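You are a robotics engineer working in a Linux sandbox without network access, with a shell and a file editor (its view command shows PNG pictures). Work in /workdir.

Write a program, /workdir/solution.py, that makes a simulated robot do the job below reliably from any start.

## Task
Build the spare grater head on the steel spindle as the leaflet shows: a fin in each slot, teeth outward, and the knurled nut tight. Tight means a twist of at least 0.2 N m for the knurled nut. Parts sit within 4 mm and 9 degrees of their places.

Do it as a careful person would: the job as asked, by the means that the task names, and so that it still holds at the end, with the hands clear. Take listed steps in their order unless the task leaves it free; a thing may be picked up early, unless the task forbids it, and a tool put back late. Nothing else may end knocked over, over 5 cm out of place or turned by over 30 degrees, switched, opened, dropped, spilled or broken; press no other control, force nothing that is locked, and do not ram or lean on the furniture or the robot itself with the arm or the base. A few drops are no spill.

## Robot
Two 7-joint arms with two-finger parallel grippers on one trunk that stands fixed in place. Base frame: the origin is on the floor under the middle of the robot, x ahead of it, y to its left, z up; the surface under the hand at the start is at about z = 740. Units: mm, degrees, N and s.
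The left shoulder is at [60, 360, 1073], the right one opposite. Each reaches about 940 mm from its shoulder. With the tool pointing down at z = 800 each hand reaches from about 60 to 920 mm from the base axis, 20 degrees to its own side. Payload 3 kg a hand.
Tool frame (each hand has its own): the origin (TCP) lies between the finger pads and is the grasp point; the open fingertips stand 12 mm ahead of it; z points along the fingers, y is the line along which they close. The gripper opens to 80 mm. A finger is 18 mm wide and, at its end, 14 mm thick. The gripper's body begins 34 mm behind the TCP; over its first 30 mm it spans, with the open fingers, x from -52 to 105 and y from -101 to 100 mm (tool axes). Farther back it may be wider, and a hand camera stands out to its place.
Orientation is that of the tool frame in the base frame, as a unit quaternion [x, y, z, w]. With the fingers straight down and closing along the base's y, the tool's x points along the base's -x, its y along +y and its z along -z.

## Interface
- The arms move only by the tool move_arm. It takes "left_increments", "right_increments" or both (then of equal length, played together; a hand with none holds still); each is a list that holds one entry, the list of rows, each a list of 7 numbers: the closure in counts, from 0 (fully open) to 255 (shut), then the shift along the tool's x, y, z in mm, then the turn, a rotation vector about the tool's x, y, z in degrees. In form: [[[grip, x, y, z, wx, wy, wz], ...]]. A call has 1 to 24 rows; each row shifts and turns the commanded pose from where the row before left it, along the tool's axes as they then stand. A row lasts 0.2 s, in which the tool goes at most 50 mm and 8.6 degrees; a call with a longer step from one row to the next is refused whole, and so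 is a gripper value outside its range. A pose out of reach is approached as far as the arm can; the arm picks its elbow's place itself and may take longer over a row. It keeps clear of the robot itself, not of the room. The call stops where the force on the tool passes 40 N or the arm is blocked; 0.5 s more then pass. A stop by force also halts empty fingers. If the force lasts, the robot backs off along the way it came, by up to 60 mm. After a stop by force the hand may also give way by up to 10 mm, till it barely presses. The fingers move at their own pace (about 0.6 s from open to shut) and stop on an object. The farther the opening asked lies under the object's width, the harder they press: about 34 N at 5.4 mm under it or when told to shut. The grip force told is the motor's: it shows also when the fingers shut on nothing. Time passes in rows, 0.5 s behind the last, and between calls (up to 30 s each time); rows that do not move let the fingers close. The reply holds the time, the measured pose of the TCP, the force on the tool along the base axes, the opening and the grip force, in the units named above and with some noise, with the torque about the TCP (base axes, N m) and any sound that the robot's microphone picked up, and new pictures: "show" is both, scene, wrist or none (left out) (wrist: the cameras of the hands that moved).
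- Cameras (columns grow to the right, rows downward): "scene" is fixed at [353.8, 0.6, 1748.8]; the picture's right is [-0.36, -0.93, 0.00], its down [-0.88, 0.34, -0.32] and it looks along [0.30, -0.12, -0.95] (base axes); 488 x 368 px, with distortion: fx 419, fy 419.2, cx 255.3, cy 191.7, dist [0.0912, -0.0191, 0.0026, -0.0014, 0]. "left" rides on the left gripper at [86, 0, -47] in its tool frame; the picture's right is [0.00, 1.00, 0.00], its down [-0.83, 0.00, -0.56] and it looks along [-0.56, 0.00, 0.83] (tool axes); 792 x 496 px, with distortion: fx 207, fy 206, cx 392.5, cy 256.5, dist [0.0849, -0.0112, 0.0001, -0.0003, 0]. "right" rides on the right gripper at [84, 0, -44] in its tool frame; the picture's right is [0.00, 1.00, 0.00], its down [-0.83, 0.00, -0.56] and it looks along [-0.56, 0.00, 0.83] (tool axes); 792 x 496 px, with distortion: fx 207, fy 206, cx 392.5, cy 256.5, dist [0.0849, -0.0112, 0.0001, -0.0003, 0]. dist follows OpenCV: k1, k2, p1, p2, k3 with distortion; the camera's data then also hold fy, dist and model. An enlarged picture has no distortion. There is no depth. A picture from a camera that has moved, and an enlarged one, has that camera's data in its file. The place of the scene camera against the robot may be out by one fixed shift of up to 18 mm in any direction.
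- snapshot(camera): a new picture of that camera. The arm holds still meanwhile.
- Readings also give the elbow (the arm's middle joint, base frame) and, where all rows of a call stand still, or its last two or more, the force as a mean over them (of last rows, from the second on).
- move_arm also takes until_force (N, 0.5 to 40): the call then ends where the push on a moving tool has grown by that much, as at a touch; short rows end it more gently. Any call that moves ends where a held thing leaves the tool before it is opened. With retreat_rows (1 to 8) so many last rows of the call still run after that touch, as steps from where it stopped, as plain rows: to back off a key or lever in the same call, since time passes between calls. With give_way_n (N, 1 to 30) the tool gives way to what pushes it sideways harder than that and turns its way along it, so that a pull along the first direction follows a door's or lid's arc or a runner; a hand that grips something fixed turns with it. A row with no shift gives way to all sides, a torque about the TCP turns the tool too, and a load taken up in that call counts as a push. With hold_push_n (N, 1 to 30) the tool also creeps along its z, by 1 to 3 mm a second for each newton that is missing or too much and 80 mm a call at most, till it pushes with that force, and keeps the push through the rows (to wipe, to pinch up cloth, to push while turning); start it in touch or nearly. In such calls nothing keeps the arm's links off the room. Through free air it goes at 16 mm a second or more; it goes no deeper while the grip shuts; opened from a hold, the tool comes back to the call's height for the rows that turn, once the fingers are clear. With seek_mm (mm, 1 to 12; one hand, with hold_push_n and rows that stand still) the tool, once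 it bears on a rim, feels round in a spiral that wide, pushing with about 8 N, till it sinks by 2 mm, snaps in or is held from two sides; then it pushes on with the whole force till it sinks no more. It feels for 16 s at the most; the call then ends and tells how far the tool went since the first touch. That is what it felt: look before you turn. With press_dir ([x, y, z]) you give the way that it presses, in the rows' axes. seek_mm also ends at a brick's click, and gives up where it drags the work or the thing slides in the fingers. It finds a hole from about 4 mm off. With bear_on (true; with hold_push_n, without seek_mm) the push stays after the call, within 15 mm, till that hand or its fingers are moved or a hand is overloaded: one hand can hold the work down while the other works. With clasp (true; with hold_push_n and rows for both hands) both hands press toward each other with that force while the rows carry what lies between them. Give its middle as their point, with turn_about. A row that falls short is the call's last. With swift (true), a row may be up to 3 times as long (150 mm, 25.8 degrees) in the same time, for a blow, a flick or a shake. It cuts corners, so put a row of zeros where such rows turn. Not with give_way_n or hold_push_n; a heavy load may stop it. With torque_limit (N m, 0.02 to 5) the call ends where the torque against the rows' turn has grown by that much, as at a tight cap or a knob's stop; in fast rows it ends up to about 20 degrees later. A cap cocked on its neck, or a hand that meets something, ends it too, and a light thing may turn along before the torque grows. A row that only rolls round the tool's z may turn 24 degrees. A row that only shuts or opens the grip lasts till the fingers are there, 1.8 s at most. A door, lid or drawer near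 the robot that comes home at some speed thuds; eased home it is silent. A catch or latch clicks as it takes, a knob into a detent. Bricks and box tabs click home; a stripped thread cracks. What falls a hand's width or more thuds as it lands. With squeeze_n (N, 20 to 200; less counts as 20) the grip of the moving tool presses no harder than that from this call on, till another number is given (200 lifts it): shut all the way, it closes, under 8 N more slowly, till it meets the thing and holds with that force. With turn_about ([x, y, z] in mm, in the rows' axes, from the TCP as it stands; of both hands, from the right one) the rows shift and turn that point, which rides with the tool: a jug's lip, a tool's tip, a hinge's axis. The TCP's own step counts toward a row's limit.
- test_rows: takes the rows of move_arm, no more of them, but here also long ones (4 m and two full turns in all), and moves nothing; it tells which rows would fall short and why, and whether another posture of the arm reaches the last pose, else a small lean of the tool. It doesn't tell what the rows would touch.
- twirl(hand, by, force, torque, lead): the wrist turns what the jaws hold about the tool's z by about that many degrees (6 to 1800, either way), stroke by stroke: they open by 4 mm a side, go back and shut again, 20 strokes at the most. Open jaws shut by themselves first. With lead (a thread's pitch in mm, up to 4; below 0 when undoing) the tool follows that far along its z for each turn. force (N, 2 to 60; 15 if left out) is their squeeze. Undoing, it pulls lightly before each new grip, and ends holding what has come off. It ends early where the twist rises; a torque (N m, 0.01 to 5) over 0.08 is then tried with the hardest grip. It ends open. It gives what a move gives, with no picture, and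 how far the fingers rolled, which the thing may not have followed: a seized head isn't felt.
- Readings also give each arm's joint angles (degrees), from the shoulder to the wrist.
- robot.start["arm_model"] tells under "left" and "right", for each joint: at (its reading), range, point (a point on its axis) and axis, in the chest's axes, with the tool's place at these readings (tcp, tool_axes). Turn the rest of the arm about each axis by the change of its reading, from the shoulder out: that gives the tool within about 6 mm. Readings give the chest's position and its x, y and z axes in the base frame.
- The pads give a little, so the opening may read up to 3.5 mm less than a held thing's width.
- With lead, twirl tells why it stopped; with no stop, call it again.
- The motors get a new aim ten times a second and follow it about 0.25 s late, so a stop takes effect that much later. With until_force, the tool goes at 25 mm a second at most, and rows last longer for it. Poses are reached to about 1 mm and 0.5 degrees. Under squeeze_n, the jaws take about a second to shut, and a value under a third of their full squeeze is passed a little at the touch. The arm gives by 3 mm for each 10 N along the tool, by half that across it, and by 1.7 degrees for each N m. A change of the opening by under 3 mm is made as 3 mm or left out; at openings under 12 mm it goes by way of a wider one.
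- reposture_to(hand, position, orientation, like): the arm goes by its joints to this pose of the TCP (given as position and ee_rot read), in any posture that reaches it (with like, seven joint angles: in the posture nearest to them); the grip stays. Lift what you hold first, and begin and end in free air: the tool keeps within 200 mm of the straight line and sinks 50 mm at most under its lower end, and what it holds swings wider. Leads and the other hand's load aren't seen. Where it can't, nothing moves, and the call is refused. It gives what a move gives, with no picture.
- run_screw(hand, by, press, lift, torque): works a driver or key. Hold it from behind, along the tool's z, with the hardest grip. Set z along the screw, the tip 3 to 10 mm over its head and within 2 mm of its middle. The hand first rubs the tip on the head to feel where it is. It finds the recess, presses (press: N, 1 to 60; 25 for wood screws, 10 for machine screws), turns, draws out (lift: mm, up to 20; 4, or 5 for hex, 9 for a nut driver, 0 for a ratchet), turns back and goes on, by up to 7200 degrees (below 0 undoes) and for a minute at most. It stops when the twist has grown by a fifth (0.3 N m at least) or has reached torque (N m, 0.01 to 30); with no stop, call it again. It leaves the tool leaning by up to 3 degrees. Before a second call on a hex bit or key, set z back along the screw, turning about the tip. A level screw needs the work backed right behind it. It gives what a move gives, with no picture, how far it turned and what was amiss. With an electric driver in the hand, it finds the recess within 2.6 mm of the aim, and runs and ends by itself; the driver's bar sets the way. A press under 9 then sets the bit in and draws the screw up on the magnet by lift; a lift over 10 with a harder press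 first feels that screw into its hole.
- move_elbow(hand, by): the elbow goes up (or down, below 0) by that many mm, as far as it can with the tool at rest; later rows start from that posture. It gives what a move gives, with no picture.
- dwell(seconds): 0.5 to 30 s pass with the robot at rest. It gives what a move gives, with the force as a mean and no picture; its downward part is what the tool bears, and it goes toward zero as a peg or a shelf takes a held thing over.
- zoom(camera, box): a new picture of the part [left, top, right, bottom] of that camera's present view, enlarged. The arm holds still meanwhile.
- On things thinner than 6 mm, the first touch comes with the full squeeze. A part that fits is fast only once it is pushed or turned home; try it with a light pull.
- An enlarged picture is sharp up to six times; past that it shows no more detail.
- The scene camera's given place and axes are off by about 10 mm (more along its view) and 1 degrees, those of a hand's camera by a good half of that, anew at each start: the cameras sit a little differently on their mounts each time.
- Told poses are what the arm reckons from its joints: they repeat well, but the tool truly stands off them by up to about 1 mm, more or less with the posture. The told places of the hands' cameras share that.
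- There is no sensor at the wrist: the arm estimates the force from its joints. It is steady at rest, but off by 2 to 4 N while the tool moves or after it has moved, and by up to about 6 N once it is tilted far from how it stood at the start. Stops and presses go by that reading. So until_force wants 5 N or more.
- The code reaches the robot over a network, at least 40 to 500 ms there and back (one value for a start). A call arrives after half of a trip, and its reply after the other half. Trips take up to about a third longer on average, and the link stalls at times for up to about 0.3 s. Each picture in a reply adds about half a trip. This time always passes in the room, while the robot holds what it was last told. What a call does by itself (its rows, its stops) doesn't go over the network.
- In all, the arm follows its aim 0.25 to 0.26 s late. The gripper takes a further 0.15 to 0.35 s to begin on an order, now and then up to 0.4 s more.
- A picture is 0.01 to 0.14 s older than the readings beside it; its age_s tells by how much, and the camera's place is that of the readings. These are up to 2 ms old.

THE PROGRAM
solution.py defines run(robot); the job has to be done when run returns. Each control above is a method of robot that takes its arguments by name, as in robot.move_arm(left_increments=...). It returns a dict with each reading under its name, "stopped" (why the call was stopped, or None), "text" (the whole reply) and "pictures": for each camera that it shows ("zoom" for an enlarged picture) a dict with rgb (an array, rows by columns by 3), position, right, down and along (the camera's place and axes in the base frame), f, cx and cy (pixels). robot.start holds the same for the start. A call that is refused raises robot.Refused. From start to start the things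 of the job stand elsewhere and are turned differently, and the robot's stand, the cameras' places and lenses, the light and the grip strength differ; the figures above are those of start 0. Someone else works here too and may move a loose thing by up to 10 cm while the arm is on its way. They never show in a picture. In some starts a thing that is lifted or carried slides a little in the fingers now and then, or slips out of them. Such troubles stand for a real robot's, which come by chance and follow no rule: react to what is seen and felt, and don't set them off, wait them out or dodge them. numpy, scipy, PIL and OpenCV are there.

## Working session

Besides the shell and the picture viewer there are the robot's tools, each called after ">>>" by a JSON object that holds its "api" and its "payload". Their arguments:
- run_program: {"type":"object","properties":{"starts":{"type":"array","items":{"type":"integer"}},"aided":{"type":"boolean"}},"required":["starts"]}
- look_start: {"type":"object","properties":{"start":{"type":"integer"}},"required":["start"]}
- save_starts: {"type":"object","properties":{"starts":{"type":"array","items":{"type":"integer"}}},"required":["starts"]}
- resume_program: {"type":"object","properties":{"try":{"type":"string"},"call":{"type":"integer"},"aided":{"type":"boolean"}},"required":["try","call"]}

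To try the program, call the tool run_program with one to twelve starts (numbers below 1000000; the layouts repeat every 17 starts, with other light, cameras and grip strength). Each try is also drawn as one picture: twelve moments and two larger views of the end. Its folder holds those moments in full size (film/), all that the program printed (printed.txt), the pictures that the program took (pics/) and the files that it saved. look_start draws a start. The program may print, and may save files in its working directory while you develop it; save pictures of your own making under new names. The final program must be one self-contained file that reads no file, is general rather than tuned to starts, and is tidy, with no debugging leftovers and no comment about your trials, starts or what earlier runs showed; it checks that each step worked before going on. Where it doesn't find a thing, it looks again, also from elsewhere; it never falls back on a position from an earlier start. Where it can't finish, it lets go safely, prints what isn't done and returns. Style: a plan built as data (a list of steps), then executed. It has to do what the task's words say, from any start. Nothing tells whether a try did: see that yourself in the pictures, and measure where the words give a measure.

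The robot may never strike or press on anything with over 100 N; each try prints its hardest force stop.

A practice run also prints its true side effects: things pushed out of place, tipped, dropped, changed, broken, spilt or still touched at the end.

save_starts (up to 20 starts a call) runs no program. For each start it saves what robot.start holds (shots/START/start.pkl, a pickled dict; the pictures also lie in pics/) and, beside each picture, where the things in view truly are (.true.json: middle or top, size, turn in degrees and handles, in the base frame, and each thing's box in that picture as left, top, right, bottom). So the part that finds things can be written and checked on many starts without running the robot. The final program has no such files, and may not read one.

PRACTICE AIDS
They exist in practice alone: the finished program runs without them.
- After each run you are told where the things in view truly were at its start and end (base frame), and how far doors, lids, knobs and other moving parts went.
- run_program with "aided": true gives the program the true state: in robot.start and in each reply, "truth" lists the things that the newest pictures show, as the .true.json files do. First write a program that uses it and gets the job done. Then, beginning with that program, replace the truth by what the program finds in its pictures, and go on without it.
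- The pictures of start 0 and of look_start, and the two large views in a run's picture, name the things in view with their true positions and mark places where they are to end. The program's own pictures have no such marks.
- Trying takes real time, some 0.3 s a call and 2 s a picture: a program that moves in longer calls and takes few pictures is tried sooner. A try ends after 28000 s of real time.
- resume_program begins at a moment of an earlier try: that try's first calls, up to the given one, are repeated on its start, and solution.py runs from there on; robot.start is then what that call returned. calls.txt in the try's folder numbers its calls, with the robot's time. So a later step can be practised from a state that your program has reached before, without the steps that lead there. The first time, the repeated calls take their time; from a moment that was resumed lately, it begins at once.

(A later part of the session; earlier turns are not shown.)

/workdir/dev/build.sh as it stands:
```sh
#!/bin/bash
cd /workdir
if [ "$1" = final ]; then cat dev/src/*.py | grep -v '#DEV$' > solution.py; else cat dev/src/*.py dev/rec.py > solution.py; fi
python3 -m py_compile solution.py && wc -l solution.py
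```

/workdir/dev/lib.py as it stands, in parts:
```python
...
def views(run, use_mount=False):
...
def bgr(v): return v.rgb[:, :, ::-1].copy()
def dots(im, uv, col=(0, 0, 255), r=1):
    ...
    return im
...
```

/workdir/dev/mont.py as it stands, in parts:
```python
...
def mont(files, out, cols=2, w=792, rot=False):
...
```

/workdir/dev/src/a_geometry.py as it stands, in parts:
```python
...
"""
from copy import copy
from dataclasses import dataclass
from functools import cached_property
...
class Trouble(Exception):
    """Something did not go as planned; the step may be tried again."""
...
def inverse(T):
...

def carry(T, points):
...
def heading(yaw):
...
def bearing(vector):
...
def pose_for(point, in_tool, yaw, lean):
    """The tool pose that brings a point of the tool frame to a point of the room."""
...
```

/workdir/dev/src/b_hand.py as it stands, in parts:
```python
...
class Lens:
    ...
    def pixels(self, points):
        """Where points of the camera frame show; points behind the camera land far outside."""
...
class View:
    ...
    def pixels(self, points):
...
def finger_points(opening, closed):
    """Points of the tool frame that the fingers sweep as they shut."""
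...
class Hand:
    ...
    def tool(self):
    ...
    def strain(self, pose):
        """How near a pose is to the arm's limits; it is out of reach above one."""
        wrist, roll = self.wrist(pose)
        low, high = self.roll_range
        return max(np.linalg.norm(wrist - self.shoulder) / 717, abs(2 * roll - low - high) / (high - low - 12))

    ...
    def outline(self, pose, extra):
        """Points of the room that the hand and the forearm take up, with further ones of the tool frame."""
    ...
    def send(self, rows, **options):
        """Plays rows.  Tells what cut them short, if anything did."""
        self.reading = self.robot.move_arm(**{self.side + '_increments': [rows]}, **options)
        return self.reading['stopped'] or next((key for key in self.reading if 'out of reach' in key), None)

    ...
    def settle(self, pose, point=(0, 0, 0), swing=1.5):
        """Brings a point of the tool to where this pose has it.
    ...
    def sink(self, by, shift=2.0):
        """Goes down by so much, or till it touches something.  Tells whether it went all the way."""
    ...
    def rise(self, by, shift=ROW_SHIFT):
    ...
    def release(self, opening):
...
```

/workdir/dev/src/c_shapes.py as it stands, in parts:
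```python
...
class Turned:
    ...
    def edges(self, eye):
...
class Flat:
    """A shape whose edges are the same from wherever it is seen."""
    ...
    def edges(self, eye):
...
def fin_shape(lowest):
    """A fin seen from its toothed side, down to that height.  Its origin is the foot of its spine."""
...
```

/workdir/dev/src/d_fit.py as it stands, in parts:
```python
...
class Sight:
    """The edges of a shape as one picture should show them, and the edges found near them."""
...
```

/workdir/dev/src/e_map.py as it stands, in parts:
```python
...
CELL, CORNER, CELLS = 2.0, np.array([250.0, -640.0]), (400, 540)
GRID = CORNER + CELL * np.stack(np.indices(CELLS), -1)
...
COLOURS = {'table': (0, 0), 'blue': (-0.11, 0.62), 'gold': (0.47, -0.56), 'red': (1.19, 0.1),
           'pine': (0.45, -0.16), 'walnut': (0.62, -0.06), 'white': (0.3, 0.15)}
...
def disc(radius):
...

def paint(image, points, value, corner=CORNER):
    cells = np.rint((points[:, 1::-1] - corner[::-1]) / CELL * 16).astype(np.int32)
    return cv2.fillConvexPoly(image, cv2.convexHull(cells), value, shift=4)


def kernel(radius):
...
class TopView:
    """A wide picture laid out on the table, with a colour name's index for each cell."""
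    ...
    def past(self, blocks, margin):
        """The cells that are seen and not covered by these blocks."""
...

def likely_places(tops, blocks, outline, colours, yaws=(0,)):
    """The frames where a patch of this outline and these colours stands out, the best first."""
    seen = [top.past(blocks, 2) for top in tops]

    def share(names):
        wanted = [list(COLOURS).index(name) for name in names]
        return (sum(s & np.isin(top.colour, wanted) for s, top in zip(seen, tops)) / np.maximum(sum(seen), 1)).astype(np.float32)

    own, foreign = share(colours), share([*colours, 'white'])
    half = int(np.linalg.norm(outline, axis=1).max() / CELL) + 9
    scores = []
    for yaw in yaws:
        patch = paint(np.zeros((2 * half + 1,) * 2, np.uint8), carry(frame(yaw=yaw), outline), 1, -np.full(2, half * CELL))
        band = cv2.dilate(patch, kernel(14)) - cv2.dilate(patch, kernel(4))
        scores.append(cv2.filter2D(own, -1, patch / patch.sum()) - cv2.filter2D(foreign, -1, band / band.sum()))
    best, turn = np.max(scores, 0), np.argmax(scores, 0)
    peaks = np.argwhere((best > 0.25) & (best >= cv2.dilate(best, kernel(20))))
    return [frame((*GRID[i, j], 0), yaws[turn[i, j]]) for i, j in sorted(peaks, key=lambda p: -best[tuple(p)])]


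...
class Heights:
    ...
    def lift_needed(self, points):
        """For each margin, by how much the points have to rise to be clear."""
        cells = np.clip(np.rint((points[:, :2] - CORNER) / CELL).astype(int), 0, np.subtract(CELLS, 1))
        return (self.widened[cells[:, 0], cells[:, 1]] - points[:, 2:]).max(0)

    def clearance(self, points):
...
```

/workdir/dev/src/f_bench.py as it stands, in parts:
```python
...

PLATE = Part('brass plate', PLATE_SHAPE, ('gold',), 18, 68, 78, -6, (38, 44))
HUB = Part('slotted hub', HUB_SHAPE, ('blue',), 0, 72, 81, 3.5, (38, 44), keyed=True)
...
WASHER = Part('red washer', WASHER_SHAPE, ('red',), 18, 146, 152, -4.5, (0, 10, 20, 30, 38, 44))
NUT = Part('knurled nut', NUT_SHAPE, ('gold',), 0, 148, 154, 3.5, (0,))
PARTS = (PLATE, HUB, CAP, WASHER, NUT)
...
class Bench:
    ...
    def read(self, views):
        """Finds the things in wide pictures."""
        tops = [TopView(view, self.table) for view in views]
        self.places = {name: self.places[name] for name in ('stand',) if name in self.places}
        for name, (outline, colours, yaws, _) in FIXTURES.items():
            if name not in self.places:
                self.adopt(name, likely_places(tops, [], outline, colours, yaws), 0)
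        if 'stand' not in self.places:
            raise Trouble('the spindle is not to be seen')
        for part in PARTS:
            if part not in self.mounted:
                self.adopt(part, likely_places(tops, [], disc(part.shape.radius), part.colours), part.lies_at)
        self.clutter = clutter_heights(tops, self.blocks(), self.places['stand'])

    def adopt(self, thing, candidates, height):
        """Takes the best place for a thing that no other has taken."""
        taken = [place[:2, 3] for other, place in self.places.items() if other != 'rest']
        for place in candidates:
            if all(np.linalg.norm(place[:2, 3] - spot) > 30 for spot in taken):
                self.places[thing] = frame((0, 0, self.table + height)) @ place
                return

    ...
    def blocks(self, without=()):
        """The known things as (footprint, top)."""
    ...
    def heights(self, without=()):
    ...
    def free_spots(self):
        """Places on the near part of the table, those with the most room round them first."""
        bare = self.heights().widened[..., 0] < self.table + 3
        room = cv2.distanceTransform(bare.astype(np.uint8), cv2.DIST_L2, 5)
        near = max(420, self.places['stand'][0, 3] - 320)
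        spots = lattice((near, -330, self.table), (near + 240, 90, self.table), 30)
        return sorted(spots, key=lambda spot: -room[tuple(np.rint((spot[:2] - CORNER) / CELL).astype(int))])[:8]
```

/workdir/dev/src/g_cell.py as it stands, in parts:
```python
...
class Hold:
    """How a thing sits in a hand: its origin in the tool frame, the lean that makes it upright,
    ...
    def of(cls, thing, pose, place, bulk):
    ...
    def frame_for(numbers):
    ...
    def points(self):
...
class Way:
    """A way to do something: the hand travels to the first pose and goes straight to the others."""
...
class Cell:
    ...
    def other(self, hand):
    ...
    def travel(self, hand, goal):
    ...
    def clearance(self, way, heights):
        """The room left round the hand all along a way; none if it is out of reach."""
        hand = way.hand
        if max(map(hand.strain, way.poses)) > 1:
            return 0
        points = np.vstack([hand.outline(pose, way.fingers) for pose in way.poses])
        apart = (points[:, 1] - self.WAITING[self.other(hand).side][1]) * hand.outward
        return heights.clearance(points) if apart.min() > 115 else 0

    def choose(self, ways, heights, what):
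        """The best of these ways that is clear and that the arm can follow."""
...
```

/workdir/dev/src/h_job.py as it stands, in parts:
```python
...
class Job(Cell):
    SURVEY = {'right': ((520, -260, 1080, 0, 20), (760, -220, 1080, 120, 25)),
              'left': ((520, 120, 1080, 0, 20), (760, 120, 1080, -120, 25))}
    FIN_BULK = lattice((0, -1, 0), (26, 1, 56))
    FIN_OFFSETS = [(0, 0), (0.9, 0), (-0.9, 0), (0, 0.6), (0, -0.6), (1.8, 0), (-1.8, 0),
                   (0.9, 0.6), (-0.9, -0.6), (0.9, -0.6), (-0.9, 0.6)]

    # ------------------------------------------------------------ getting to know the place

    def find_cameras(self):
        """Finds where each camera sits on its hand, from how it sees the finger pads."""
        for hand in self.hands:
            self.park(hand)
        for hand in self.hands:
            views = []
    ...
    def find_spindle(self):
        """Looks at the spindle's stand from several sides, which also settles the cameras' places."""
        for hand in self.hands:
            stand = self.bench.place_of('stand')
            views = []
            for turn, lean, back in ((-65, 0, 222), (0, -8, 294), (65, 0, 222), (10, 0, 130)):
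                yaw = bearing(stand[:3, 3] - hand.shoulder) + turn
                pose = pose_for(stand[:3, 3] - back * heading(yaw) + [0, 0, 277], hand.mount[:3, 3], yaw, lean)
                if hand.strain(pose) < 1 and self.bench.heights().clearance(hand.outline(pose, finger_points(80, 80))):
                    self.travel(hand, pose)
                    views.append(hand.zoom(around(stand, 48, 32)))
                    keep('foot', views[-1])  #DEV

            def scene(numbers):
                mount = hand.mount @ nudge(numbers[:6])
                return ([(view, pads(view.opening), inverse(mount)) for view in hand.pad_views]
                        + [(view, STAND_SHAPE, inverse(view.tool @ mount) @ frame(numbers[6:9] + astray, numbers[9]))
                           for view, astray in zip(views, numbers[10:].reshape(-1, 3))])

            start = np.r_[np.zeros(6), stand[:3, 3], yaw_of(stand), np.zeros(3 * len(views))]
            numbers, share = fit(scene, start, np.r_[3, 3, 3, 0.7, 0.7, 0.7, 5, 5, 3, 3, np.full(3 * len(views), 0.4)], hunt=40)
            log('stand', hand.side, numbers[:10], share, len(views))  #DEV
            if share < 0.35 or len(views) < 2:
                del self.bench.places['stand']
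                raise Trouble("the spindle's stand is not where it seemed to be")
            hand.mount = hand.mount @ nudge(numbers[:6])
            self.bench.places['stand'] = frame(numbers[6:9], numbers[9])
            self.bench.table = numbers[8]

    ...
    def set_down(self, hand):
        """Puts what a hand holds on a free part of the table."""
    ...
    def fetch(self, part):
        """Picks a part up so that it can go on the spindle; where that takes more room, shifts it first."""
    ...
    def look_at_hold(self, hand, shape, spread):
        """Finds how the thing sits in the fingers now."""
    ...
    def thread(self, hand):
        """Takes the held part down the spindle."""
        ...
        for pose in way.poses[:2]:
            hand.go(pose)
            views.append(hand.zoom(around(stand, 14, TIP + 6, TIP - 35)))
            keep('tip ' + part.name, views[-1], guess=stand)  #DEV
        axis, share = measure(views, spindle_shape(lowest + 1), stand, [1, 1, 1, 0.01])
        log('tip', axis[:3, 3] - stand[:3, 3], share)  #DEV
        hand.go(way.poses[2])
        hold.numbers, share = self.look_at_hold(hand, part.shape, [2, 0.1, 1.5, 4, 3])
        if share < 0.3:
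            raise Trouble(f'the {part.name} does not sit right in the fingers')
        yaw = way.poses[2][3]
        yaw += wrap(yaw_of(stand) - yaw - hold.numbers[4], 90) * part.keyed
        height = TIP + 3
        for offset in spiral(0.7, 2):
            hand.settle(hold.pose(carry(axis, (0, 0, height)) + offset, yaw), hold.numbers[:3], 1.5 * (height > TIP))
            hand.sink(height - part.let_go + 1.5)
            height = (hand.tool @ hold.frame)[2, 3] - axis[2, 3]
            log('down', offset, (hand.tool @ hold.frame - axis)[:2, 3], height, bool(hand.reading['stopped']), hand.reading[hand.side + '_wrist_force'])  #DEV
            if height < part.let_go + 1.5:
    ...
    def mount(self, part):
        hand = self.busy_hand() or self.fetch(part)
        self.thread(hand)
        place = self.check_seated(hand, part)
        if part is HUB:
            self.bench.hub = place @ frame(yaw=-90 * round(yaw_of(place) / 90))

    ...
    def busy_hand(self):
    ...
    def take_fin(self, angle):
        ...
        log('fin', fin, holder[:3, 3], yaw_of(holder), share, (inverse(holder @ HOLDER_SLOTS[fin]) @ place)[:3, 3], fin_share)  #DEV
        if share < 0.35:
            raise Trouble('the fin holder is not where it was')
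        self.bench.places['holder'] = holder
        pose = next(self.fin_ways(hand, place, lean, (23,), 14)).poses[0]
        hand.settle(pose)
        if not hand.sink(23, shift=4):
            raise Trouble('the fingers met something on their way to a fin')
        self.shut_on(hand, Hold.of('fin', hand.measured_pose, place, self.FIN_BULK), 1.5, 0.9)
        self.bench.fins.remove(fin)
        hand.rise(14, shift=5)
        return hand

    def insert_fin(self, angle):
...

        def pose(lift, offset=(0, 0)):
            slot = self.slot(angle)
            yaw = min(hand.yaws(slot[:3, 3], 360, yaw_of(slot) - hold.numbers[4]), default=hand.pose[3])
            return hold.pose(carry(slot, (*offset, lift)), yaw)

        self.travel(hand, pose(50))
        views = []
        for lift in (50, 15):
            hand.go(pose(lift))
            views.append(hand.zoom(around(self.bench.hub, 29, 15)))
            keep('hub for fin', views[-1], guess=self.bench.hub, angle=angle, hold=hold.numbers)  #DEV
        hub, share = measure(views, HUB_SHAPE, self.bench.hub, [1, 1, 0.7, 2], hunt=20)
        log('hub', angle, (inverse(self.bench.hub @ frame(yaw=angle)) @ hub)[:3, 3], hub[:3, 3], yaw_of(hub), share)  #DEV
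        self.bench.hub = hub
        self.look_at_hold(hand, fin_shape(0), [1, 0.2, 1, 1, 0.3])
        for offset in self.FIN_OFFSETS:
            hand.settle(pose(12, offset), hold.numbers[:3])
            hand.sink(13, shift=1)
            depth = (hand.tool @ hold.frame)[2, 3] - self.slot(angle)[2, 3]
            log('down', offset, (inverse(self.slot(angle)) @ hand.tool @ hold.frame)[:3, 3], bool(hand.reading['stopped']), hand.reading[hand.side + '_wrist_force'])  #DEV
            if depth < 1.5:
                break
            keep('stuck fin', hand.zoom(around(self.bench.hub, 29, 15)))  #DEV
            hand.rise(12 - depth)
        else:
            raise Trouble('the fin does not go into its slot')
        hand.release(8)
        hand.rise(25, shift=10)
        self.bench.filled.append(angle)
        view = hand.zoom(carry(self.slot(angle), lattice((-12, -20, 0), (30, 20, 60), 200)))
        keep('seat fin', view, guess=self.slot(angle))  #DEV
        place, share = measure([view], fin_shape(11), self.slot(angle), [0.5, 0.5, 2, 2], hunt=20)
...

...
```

```bash
cd /workdir; grep -v '^   settle' runs/017_start9/log.txt | cut -c1-200 | sed -n 18,60p; echo; sed -n 1,30p runs/017_start13/log.txt | cut -c1-200
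```

```text
at left [ 670.   -126.77  980.99   35.86    0.  ] [34.7, 53.0, 7.8, 50.6, -6.3, 77.1, 76.4] 91.50
at left [738.57 -27.6  980.99 -19.14   0.  ] [26.3, 52.9, 6.9, 50.8, -5.5, 76.7, 12.5] 97.50
stand left [  0.05   0.09  -0.01   0.05  -0.03  -0.   785.03 -45.71 738.88  -0.  ] 0.85 4
== make room round the knurled nut
chose the knurled nut right [ 837.16 -166.22  756.53   15.    -10.  ] clear 10 of 105 strain 0.96
at right [ 837.16 -166.22  846.53   15.    -10.  ] [10.3, 57.9, 5.7, 64.7, -6.2, 47.7, 1.7] 106.90
found knurled nut [ 839.96 -164.56  740.09] -0.00 0.61
shut 26.00 32.30 [  3.25   0.    15.58 -10.17 -14.99]
chose a free place right [525.41  30.22 768.79  30.   -10.17] clear 16 of 88 strain 0.70
at right [525.41  30.22 768.79  30.   -10.17] [33.4, 37.5, 5.0, 118.8, -17.7, 14.1, 23.9] 119.40
== make room round the nose cap
== put on the brass plate
  rejected left [333.33 405.54 765.77 150.    38.  ] left hand would fall short: row 6, 7 (row 6: joint 4 at its end (1 is at the shoulder); short by 39.0 mm and 21.0 degrees; another posture of the a
  rejected left [333.48 405.77 765.77 145.    38.  ] left hand would fall short: row 5, 6 (row 5: joint 4 at its end (1 is at the shoulder); short by 38.0 mm and 21.0 degrees; another posture of the a
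  rejected left [333.21 405.3  765.77 155.    38.  ] left hand would fall short: row 6, 7 (row 6: joint 4 at its end (1 is at the shoulder); short by 45.0 mm and 25.0 degrees; another posture of the a
  rejected left [333.64 405.98 765.77 140.    38.  ] left hand would fall short: row 5, 6 (row 5: joint 4 at its end (1 is at the shoulder); short by 32.0 mm and 16.0 degrees; another posture of the a
  rejected left [333.11 405.05 765.77 160.    38.  ] left hand would fall short: row 5, 6, 7, 8 (row 5: joint 4 at its end (1 is at the shoulder); short by 4.0 mm and 2.0 degrees; another posture of t
  rejected left [333.82 406.18 765.77 135.    38.  ] left hand would fall short: row 5 (row 5: joint 4 at its end (1 is at the shoulder); short by 19.0 mm and 10.0 degrees; another posture of the arm 
  rejected left [334.02 406.36 765.77 130.    38.  ] left hand would fall short: row 5 (row 5: joint 4 at its end (1 is at the shoulder); short by 11.0 mm and 6.0 degrees; another posture of the arm r
chose the brass plate left [334.23 406.52 765.77 125.    38.  ] clear 16 of 54 strain 0.30
at left [334.23 406.52 855.77 125.    38.  ] [-45.9, -14.7, 25.4, 173.7, 81.1, 43.7, 30.8] 134.60
found brass plate [320.99 394.88 759.14] 0.00 0.15
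TROUBLE put on the brass plate: the brass plate is not where it was.
recover right [ 470.4  -329.5  1099.3    -0.11   -0.23] 42.10 False
recover left [334.8  407.   800.3  124.49  38.06] 72.70 False
at left [ 509.74  148.19 1080.      0.     20.  ] [-25.2, 3.3, 48.5, 112.1, 5.2, 84.1, 22.4] 143.00
at left [ 749.74  148.19 1080.   -120.     25.  ] [-7.9, 38.4, 45.9, 74.7, -52.3, 82.4, -78.2] 148.70
at right [ 509.74 -231.81 1080.      0.     20.  ] [11.4, -1.9, 2.5, 116.9, 4.8, 84.9, 12.5] 156.70
at right [ 749.74 -191.81 1080.    120.     25.  ] [14.9, 26.7, 5.9, 83.0, -29.3, 69.1, -89.8] 162.10
survey {'stand': [785.0, -45.7, 738.9, -0.0], 'holder': [680.0, -118.0, 738.9, 168.0], 'rest': [826.0, 112.0, 738.9, -10.0], 'drain disc': [822.0, 238.0, 738.9, -0.0], 'brass plate': [332.0, 438.0, 75
  rejected left [329.21 439.3  764.65 155.    38.  ] left hand would fall short: row 6, 7 (row 6: joint 4 at its end (1 is at the shoulder); short by 38.0 mm and 21.0 degrees; another posture of the a
  rejected left [329.11 439.05 764.65 160.    38.  ] left hand would fall short: row 6, 7 (row 6: joint 4 at its end (1 is at the shoulder); short by 45.0 mm and 26.0 degrees; another posture of the a
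  rejected left [329.33 439.54 764.65 150.    38.  ] left hand would fall short: row 6, 7 (row 6: joint 4 at its end (1 is at the shoulder); short by 31.0 mm and 17.0 degrees; another posture of the a
  rejected left [329.48 439.77 764.65 145.    38.  ] left hand would fall short: row 5 (row 5: joint 4 at its end (1 is at the shoulder); short by 22.0 mm and 11.0 degrees; another posture of the arm 
  rejected left [329.64 439.98 764.65 140.    38.  ] left hand would fall short: row 5 (row 5: joint 4 at its end (1 is at the shoulder); short by 14.0 mm and 7.0 degrees; another posture of the arm r
chose the brass plate left [329.82 440.18 764.65 135.    38.  ] clear 16 of 54 strain 0.30
at left [329.82 440.18 854.65 135.    38.  ] [-77.8, -21.3, 53.8, 173.8, 90.1, 51.8, 30.5] 181.10
found brass plate [320.49 422.37 756.1 ] 0.00 0.21
TROUBLE put on the brass plate: the brass plate is not where it was.
recover right [ 469.9  -329.7  1100.3     0.23    0.34] 79.90 False
recover left [330.2  440.1  800.3  135.07  38.03] 72.70 False
at left [ 497.02  100.72 1080.      0.     20.  ] [-79.1, -18.9, 98.7, 109.1, 24.6, 88.9, 11.9] 190.20
at left [ 737.02  100.72 1080.   -120.     25.  ] [-117.9, -43.7, 126.6, 74.1, 9.7, 71.6, -103.4] 195.80

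== find the cameras
pads right [-3.79  1.37 -5.96  0.08  0.06  0.19] 0.99
pads left [ 7.56  0.19  7.48  0.1   0.06 -0.19] 1.00
== look over the table
at left [ 520.  120. 1080.    0.   20.] [16.6, 5.7, 8.0, 107.7, 7.4, 85.0, 22.8] 17.10
at left [ 760.  120. 1080. -120.   25.] [18.3, 35.8, 10.0, 68.5, -31.6, 76.9, -86.1] 23.60
at right [ 520. -260. 1080.    0.   20.] [4.9, -1.5, 5.8, 116.4, 3.7, 84.8, 9.7] 33.20
at right [ 760. -220. 1080.  120.   25.] [10.0, 27.0, 8.7, 82.8, -30.5, 68.2, -91.2] 38.90
survey {'stand': [634.0, -144.0, 740.0, -0.0], 'holder': [482.0, -144.0, 740.0, 176.0], 'rest': [660.0, 16.0, 740.0, 2.0], 'drain disc': [674.0, 138.0, 740.0, -0.0], 'brass plate': [700.0, 14.0, 758.0
== find the spindle
at right [540.68 -47.08 964.1  -44.38   0.  ] [21.2, 12.1, 12.2, 119.8, -3.2, 48.8, 79.8] 52.60
at right [ 445.43 -210.68  976.79   20.62   -8.  ] [20.1, -18.5, 1.1, 156.3, 0.7, 34.1, 0.0] 56.40
at right [ 619.74 -277.78  964.1    85.62    0.  ] [18.7, 10.7, -10.7, 121.7, 2.7, 47.9, -79.1] 60.00
at right [ 595.4  -162.19  964.1    30.62    0.  ] [27.4, 11.4, -7.4, 120.6, 2.2, 48.4, -11.8] 64.10
stand right [   0.33    0.76   -0.33    0.45   -0.18    0.07  635.05 -144.71  739.12   -0.03] 0.86 4
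at left [ 666.26   -7.09  974.8  -106.26    0.  ] [22.8, 34.3, 10.8, 84.0, -6.7, 62.5, -71.5] 72.80
at left [473.11 -14.06 986.49 -41.26  -8.  ] [25.8, 4.3, 16.5, 129.0, -2.3, 38.9, 2.5] 78.10
TROUBLE find the spindle: the left arm was held up (left hand out of reach, approached as far as the arm can).
recover right [ 469.7  -330.3  1100.6    -0.11    0.  ] 80.00 False
recover left [ 487.9  -182.    975.4    23.65   -0.14] 80.00 False
at left [ 509.74  148.19 1080.      0.     20.  ] [19.1, 2.1, 3.0, 112.1, 7.6, 84.3, 20.3] 88.80
at left [ 749.74  148.19 1080.   -120.     25.  ] [18.7, 29.8, 5.4, 77.7, -28.8, 72.0, -87.7] 95.40
at right [ 509.74 -231.81 1080.      0.     20.  ] [24.4, -1.9, -10.2, 116.9, 4.4, 84.7, 13.0] 104.30
at right [ 749.74 -191.81 1080.    120.     25.  ] [25.9, 26.9, -8.1, 83.1, -23.0, 67.2, -92.7] 109.90
survey {'stand': [635.0, -144.7, 739.1, -0.0], 'holder': [480.0, -146.0, 739.1, 176.0], 'rest': [662.0, 16.0, 739.1, 2.0], 'drain disc': [674.0, 138.0, 739.1, -0.0], 'brass plate': [700.0, 12.0, 757.1
at right [541.34 -47.56 962.51 -44.47   0.  ] [36.3, 12.1, -3.4, 119.7, 1.0, 48.5, 76.6] 121.50
at right [ 446.16 -211.51  975.15   20.53   -8.  ] [37.1, -18.8, -17.2, 156.2, -9.6, 34.0, 7.2] 125.10
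at right [ 620.86 -278.94  962.51   85.53    0.  ] [37.4, 12.5, -29.9, 121.5, 8.4, 48.2, -83.0] 128.90
at right [ 596.2  -163.35  962.51   30.53    0.  ] [50.5, 13.4, -31.2, 120.5, 9.1, 48.4, -16.7] 133.20
stand right [  -0.17    0.06   -0.04    0.04    0.08   -0.06  634.84 -144.86  739.14    0.02] 0.86 4
```

```bash
cd /workdir; export OMP_NUM_THREADS=1; cat > dev/t14.py <<'E'
from lib import *
V,H,T=views('runs/017_start0',True)
ims=[]
for v in V:
    if v.tag=='hold fin':
        v.hand.mount=v.rec['mount']
        f=[t for t in v.rec['truth'] if t['name']=='toothed fin']
        t=min(f,key=lambda t:np.linalg.norm(np.array(t['centre'])-v.tool[:3,3]))
        print(v.rec['line'], carry(inverse(v.tool),t['centre']), v.rec['hold'], {k:t[k] for k in t if k not in('name',)})
        im=bgr(v); s=Sight(v,fin_shape(0),inverse(v.hand.mount)@Hold.frame_for(v.rec['hold']))
        ims.append(dots(im,s.pixels[::2],r=.7)[:,246:546])
mont(ims,'tmp/m.png',6,300)
E
python3 dev/t14.py
```

```text
84 [-10.73   0.75  15.24] [-21.54   0.    41.2   -0.   179.82] {'centre': [757.0, -45.0, 859.0], 'size': [26.0, 2.0, 56.0], 'yaw': 0.0, 'tilt': 0, 'foot_top_z': [831.0, 887.0]}
103 [-9.74  0.1  15.02] [-21.38   0.    41.35   0.23 179.92] {'centre': [737.0, -21.0, 859.0], 'size': [26.0, 2.0, 56.0], 'yaw': 91.0, 'tilt': 1, 'foot_top_z': [831.0, 887.0]}
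119 [-8.51  0.3  15.04] [-21.06   0.    41.83   0.   180.03] {'centre': [712.0, -45.0, 860.0], 'size': [26.0, 2.0, 56.0], 'yaw': -179.0, 'tilt': 0, 'foot_top_z': [832.0, 888.0]}
138 [-9.85  1.18 17.68] [-21.9    0.    41.34   0.01 180.17] {'centre': [734.0, -67.0, 857.0], 'size': [26.0, 2.0, 56.0], 'yaw': -90.0, 'tilt': 4, 'foot_top_z': [829.0, 886.0]}
189 [-10.56   0.57  17.12] [-21.9    0.    41.34   0.01 180.17] {'centre': [735.0, -67.0, 855.0], 'size': [26.0, 2.0, 56.0], 'yaw': -90.0, 'tilt': 1, 'foot_top_z': [827.0, 883.0]}
236 [-11.43   0.58  16.3 ] [-21.9    0.    41.34   0.01 180.17] {'centre': [735.0, -67.0, 856.0], 'size': [26.0, 2.0, 56.0], 'yaw': -90.0, 'tilt': 1, 'foot_top_z': [827.0, 884.0]}
```

View /workdir/tmp/m.png

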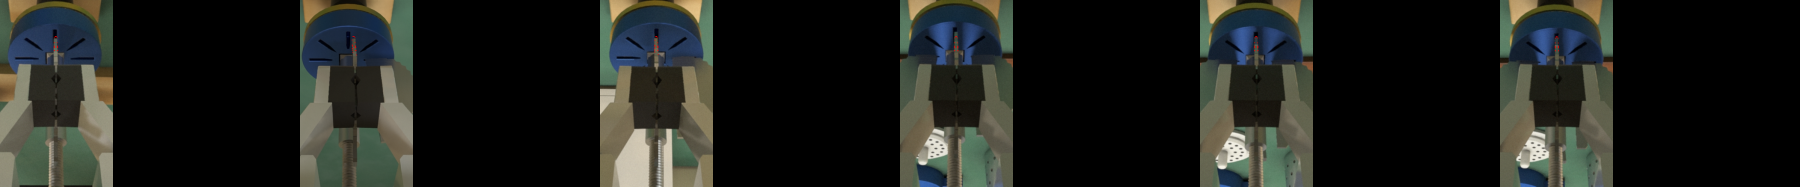

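```bash
cd /workdir; export OMP_NUM_THREADS=1; cat > dev/t15.py <<'E'
from lib import *
V,H,T=views(sys.argv[1])
sv=[v for v in V if v.tag=='survey'][:4]
for v in sv: v.hand.mount=v.rec['mount']
tops=[TopView(v,740) for v in sv]
pal=np.uint8([(60,90,40),(255,80,0),(0,200,255),(0,0,255),(140,190,230),(30,60,120),(255,255,255)])
ims=[bgr(v) for v in sv]+[cv2.resize(np.ascontiguousarray((pal[t.colour]*t.seen[...,None])[::-1,::-1]),(792,496),interpolation=0) for t in tops]
mont(ims,'tmp/m.png',4,480)
for p in PARTS: print(p.name,[tuple(f[:2,3]) for f in likely_places(tops,[],disc(p.shape.radius),p.colours)][:6])
E
python3 dev/t15.py runs/017_start9 | sed 's/np.float64//g'
```

```text
brass plate [((336.0), (404.0)), ((870.0), (100.0))]
slotted hub [((564.0), (-212.0)), ((846.0), (-284.0)), ((846.0), (-282.0)), ((846.0), (-280.0)), ((848.0), (-282.0)), ((848.0), (-280.0))]
nose cap [((848.0), (-282.0)), ((564.0), (-216.0)), ((790.0), (374.0)), ((886.0), (358.0)), ((834.0), (408.0)), ((864.0), (338.0))]
red washer [((792.0), (120.0))]
knurled nut [((336.0), (412.0)), ((838.0), (-166.0)), ((330.0), (186.0)), ((328.0), (-34.0))]
```

View /workdir/tmp/m.png

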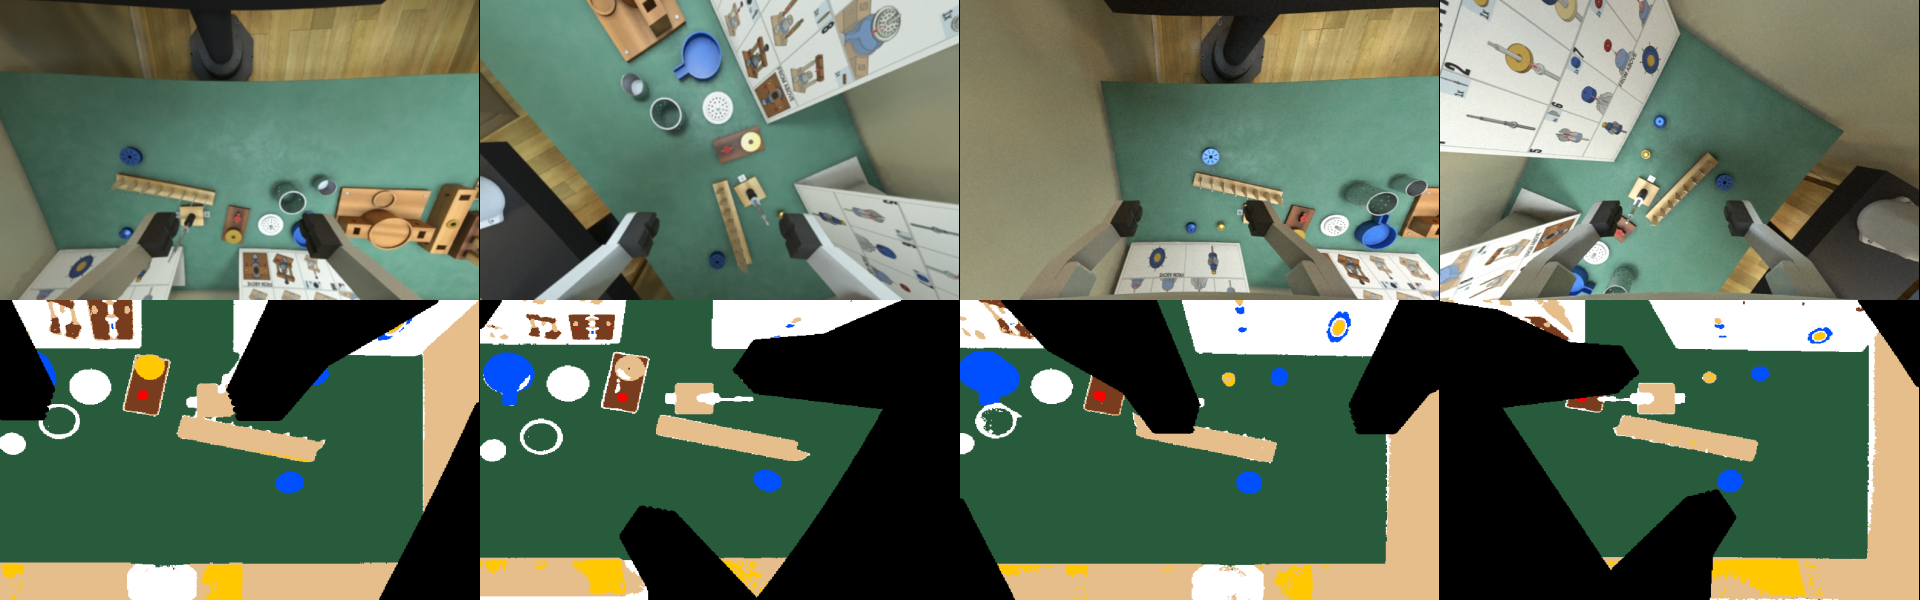

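```bash
cd /workdir; export OMP_NUM_THREADS=1; cat > dev/t14.py <<'E'
from lib import *
V,H,T=views('runs/017_start0',True)
ims=[]
for v in V:
    if v.tag=='hold fin':
        v.hand.mount=v.rec['mount']
        im=bgr(v); s=Sight(v,Flat(fin_shape(0).marks[-20:],fin_shape(0).marks[-20:]),inverse(v.hand.mount)@Hold.frame_for(v.rec['hold']))
        c=int(np.median(s.pixels[:,0])); print(im.shape, v.lens.focal)
        ims.append(np.ascontiguousarray(dots(im,s.pixels+[25,0],r=.7)[:,c-80:c+80]))
cv2.imwrite('tmp/m.png',cv2.resize(np.hstack(ims),None,fx=1.8,fy=1.8,interpolation=cv2.INTER_CUBIC))
E
python3 dev/t14.py
```

```text
(498, 792, 3) [709.4 709.4]
(498, 792, 3) [698.6 698.6]
(498, 792, 3) [712.2 712.2]
(498, 792, 3) [712.2 712.2]
(498, 792, 3) [712.2 712.2]
(498, 792, 3) [709.4 709.4]
```

View /workdir/tmp/m.png

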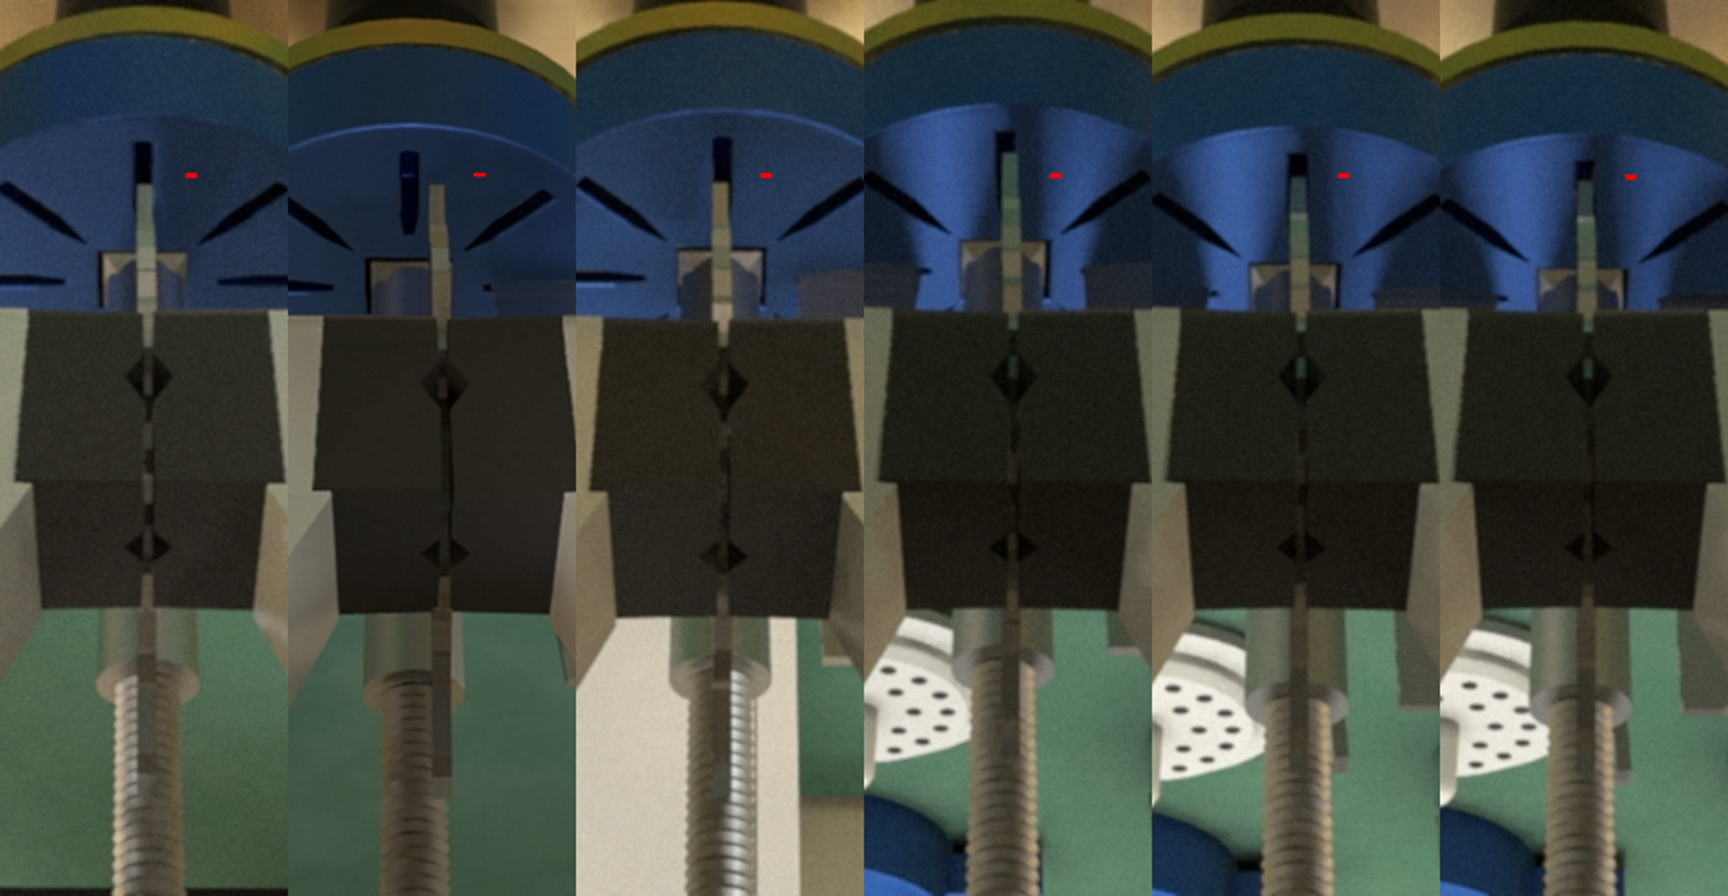

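```bash
cd /workdir; export OMP_NUM_THREADS=1; python3 - <<'E'
def sub(p,a,b):
    s=open('dev/src/'+p).read(); assert s.count(a)==1,(p,a,s.count(a)); open('dev/src/'+p,'w').write(s.replace(a,b))
# table top only
sub('e_map.py','''def likely_places(tops, blocks, outline, colours, yaws=(0,)):
    """The frames where a patch of this outline and these colours stands out, the best first."""
    seen = [top.past(blocks, 2) for top in tops]

    def share(names):
        wanted = [list(COLOURS).index(name) for name in names]
        return (sum(s & np.isin(top.colour, wanted) for s, top in zip(seen, tops)) / np.maximum(sum(seen), 1)).astype(np.float32)

    own, foreign = share(colours), share([*colours, 'white'])
''','''def colour_share(tops, names):
    """For each cell, the share of the pictures that show one of these colours there."""
    wanted = [list(COLOURS).index(name) for name in names]
    count = sum(top.seen & np.isin(top.colour, wanted) for top in tops)
    return (count / np.maximum(sum(top.seen for top in tops), 1)).astype(np.float32)


def table_top(tops):
    """The cells within the table's edges."""
    _, labels, sizes, _ = cv2.connectedComponentsWithStats((colour_share(tops, ['table']) > 0.9).astype(np.uint8))
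    cloth = labels == 1 + sizes[1:, cv2.CC_STAT_AREA].argmax()
    return cv2.erode(paint(np.zeros(CELLS, np.uint8), GRID[cloth], 1), kernel(6)) > 0


def likely_places(tops, outline, colours, yaws=(0,)):
    """The frames where a patch of this outline and these colours stands out, the best first.

    The first colour is the thing's own; in the others it may show where it shines.
    """
    own = 0.4 * colour_share(tops, colours[:1]) + 0.6 * colour_share(tops, colours)
    foreign = colour_share(tops, [*colours, 'white'])
''')
sub('e_map.py',"np.argwhere((best > 0.25) & (best >=","np.argwhere(table_top(tops) & (best > 0.25) & (best >=")
sub('f_bench.py',"likely_places(tops, [], outline, colours, yaws)","likely_places(tops, outline, colours, yaws)")
sub('f_bench.py',"likely_places(tops, [], disc(part.shape.radius), part.colours)","likely_places(tops, disc(part.shape.radius), part.colours)")
sub('f_bench.py',"PLATE_SHAPE, ('gold',)","PLATE_SHAPE, ('gold', 'pine')")
sub('f_bench.py',"NUT_SHAPE, ('gold',)","NUT_SHAPE, ('gold', 'pine')")
sub('f_bench.py','''        taken = [place[:2, 3] for other, place in self.places.items() if other != 'rest']
        for place in candidates:
            if all(np.linalg.norm(place[:2, 3] - spot) > 30 for spot in taken):
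''','''        taken = np.zeros(CELLS, np.uint8)
        for foot, _ in self.blocks(without=['rest'] * (height > 0)):
            paint(taken, foot, 1)
        for place in candidates:
            if not cv2.dilate(taken, kernel(6))[cells_of(place[:, 3])]:
''')
sub('f_bench.py',"-room[tuple(np.rint((spot[:2] - CORNER) / CELL).astype(int))])[:8]","-room[cells_of(spot)])[:8]")
sub('e_map.py','''def paint(image''','''def cells_of(points):
    return tuple(np.clip(np.rint((points[..., :2] - CORNER) / CELL).astype(int), 0, np.subtract(CELLS, 1)).T)


def paint(image''')
sub('e_map.py','''        cells = np.clip(np.rint((points[:, :2] - CORNER) / CELL).astype(int), 0, np.subtract(CELLS, 1))
        return (self.widened[cells[:, 0], cells[:, 1]] - points[:, 2:]).max(0)''','''        return (self.widened[cells_of(points)] - points[:, 2:]).max(0)''')
# keep apart from the waiting hand only where it is
sub('g_cell.py','''        apart = (points[:, 1] - self.WAITING[self.other(hand).side][1]) * hand.outward
        return heights.clearance(points) if apart.min() > 115 else 0
''','''        ahead, aside, above = (points - self.WAITING[self.other(hand).side][:3]).T
        return 0 if ((ahead < 130) & (aside * hand.outward < 125) & (above > -60)).any() else heights.clearance(points)
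''')
sub('b_hand.py','''        return max(np.linalg.norm(wrist - self.shoulder) / 717, abs(2 * roll - low - high) / (high - low - 12))''',
'''        stretch = np.linalg.norm(wrist - self.shoulder)
        return max(stretch / 717, 260 / stretch, abs(2 * roll - low - high) / (high - low - 12))''')
sub('b_hand.py','''        return self.reading['stopped'] or next(''','''        if 'left the tool' in (self.reading['stopped'] or ''):
            self.hold = None
            raise Trouble(f'what the {self.side} hand held has slipped out')
        return self.reading['stopped'] or next(''')
sub('h_job.py','''                yaw = bearing(stand[:3, 3] - hand.shoulder) + turn
                pose = pose_for(stand[:3, 3] - back * heading(yaw) + [0, 0, 277], hand.mount[:3, 3], yaw, lean)
                if hand.strain(pose) < 1 and self.bench.heights().clearance(hand.outline(pose, finger_points(80, 80))):
                    self.travel(hand, pose)
''','''                ways = [Way(hand, [pose_for(stand[:3, 3] - back * heading(yaw) + [0, 0, 277], hand.mount[:3, 3], yaw, lean)],
                            finger_points(80, 80), rank)
                        for rank, yaw in enumerate(bearing(stand[:3, 3] - hand.shoulder) + np.linspace(turn, turn / 2, 4))]
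                with suppress(NoWay):
                    self.travel(hand, self.choose(ways, self.bench.heights(), "a view of the spindle's stand").poses[0])
''')
sub('a_geometry.py',"from copy import copy\n","from contextlib import suppress\nfrom copy import copy\n")
# fins
sub('h_job.py','''    FIN_OFFSETS = [(0, 0), (0.9, 0), (-0.9, 0), (0, 0.6), (0, -0.6), (1.8, 0), (-1.8, 0),
                   (0.9, 0.6), (-0.9, -0.6), (0.9, -0.6), (-0.9, 0.6)]
''','''    FIN_OFFSETS = sorted(product(np.arange(-3, 5) * 1.3 + 0.4, (-0.8, 0, 0.8)), key=lambda o: abs(o[0]) + 4 * abs(o[1]))
''')
sub('h_job.py',"Hold.of('fin', hand.measured_pose, place, self.FIN_BULK), 1.5, 0.9)\n        self.bench.fins.remove(fin)\n","Hold.of(fin, hand.measured_pose, place, self.FIN_BULK), 1.5, 0.9)\n")
sub('h_job.py','''        for lift in (50, 15):''','''        for lift in (50, 20):''')
sub('h_job.py','''        self.look_at_hold(hand, fin_shape(0), [1, 0.2, 1, 1, 0.3])
        for offset in self.FIN_OFFSETS:
            hand.settle(pose(12, offset), hold.numbers[:3])
            hand.sink(13, shift=1)
''','''        lift = 17
        for offset in self.FIN_OFFSETS:
            hand.settle(pose(lift, offset), hold.numbers[:3])
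            hand.sink(lift + 1, shift=1.5)
''')
sub('h_job.py','''            if depth < 1.5:
                break''','''            if depth < 7:
                break''')
sub('h_job.py','''            hand.rise(12 - depth)
        else:
            raise Trouble('the fin does not go into its slot')
        hand.release(8)
''','''            lift = max(depth, 10) + 2
            hand.rise(lift - depth)
        else:
            raise Trouble('the fin does not go into its slot')
        self.bench.fins.remove(hold.thing)
        hand.release(8)
''')
sub('h_job.py','''        hand = self.busy_hand() or self.fetch(part)
        self.thread(hand)
        for _ in range(6):''','''        hand = self.busy_hand() or self.fetch(part)
        self.thread(hand)
        for _ in range(8):''')
sub('h_job.py','''        if share < 0.3:
            raise Trouble(f'the {part.name} does not sit right in the fingers')
''','''        if share < 0.3 or part is NUT and (abs(hold.numbers[0]) > 1.8 or abs(hold.numbers[3]) > 2.5):
            self.set_down(hand)
            raise Trouble(f'the {part.name} does not sit right in the fingers')
''')
E
python3 dev/t10.py; python3 dev/t15.py runs/017_start9 >/dev/null 2>&1; dev/build.sh
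```

```text
 0 | spi  1.4 | hol  2.2 | res  2.2 | dis  5.0 | pla  5.0 | hub  1.4 | cap  1.0 | was  2.2 | nut  3.2 5.5
 1 | spi  1.4 | hol  1.4 | res  2.2 | dis  4.1 | pla  2.8 | hub  1.0 | cap  1.0 | was  3.0 | nut  2.2 5.2
 2 | spi  1.4 | hol  0.0 | res  1.4 | dis  5.0 | pla  7.2 | hub  1.0 | cap  1.0 | was  4.1 | nut  0.0 6.1
 3 | spi  1.4 | hol  3.0 | res  4.5 | dis  5.4 | pla -1.0 | hub  1.4 | cap  2.2 | was  3.0 | nut  1.4 5.2
 4 | spi  1.4 | hol  2.0 | res  2.2 | dis  5.4 | pla  6.1 | hub  1.0 | cap  0.0 | was  5.0 | nut  1.0 6.4
 5 | spi  1.4 | hol  1.4 | res  2.8 | dis  5.0 | pla  6.1 | hub  1.4 | cap  1.0 | was  5.0 | nut  2.2 6.7
 6 | spi  1.4 | hol  2.0 | res  2.2 | dis  4.1 | pla  6.3 | hub  0.0 | cap  1.4 | was  4.5 | nut  1.0 6.9
 7 | spi  1.4 | hol  1.4 | res  3.0 | dis  5.0 | pla  8.6 | hub  1.4 | cap  2.2 | was  2.2 | nut  2.2 5.0
 8 | spi  1.4 | hol  1.0 | res  1.0 | dis  4.1 | pla  2.2 | hub  1.4 | cap  2.0 | was  3.2 | nut  1.0 5.6
10 | spi  1.4 | hol -1.0 | res  2.2 | dis  3.6 | pla  5.1 | hub  1.0 | cap  1.0 | was  2.0 | nut  1.0 5.1
11 | spi  1.4 | hol  2.2 | res  2.0 | dis  5.0 | pla  6.3 | hub  1.4 | cap  2.2 | was  4.5 | nut  1.4 4.8
12 | spi  3.2 | hol  2.2 | res  1.0 | dis  4.1 | pla  2.2 | hub  1.4 | cap  1.0 | was  1.0 | nut  2.2 5.4
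1359 solution.py
```

```bash
cd /workdir; export OMP_NUM_THREADS=1; cat > dev/ed.py <<'E'
def sub(p,a,b,n=1):
    s=open('/workdir/dev/src/'+p).read(); assert s.count(a)==n,(p,a,s.count(a)); open('/workdir/dev/src/'+p,'w').write(s.replace(a,b))
def between(p,a,z,b):
    s=open('/workdir/dev/src/'+p).read(); assert s.count(a)==1,(p,a,s.count(a)); i=s.index(a); j=s.index(z,i) if z else len(s)
    open('/workdir/dev/src/'+p,'w').write(s[:i]+b+s[j:])
E
cd dev; python3 - <<'E'
from ed import *
between('e_map.py','def table_top(tops):','def likely_places','''def table_top(tops):
    """The cells beyond the table's near edge."""
    cloth = cv2.erode((colour_share(tops, ['table']) > 0.9).astype(np.uint8), kernel(6))
    return np.logical_or.accumulate(cloth, 0)


''')
sub('e_map.py','''    peaks = np.argwhere(table_top(tops) & (best > 0.25)''','''    peaks = np.argwhere(table_top(tops) & (best > 0.25)''')
E
cd ..; python3 dev/t10.py | cut -c1-110 | awk '{print $1,$16}' | tr '\n' ';'; sed -i 's/likely_places(tops,\[\],/likely_places(tops,/' dev/t15.py; python3 dev/t15.py runs/017_start9 | sed 's/np.float64//g'; dev/build.sh
```

```text
0 5.0;1 2.8;2 7.2;3 -1.0;4 6.1;5 6.1;6 6.3;7 8.6;8 2.2;10 5.1;11 6.3;12 2.2;brass plate [((870.0), (100.0)), ((650.0), (-246.0))]
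slotted hub [((564.0), (-212.0)), ((846.0), (-284.0)), ((846.0), (-282.0)), ((846.0), (-280.0)), ((848.0), (-282.0)), ((848.0), (-280.0))]
nose cap [((848.0), (-282.0)), ((564.0), (-216.0)), ((790.0), (374.0)), ((886.0), (358.0)), ((834.0), (408.0)), ((864.0), (338.0))]
red washer [((792.0), (120.0))]
knurled nut [((840.0), (-168.0))]
1358 solution.py
```

```bash
cd /workdir; export OMP_NUM_THREADS=1; python3 dev/t15.py runs/013_start3 | sed 's/np.float64//g'
```

```text
brass plate [((808.0), (82.0))]
slotted hub [((714.0), (-346.0)), ((754.0), (-262.0)), ((788.0), (354.0))]
nose cap [((756.0), (-262.0)), ((716.0), (-354.0)), ((778.0), (356.0))]
red washer [((726.0), (82.0))]
knurled nut [((522.0), (-144.0))]
```

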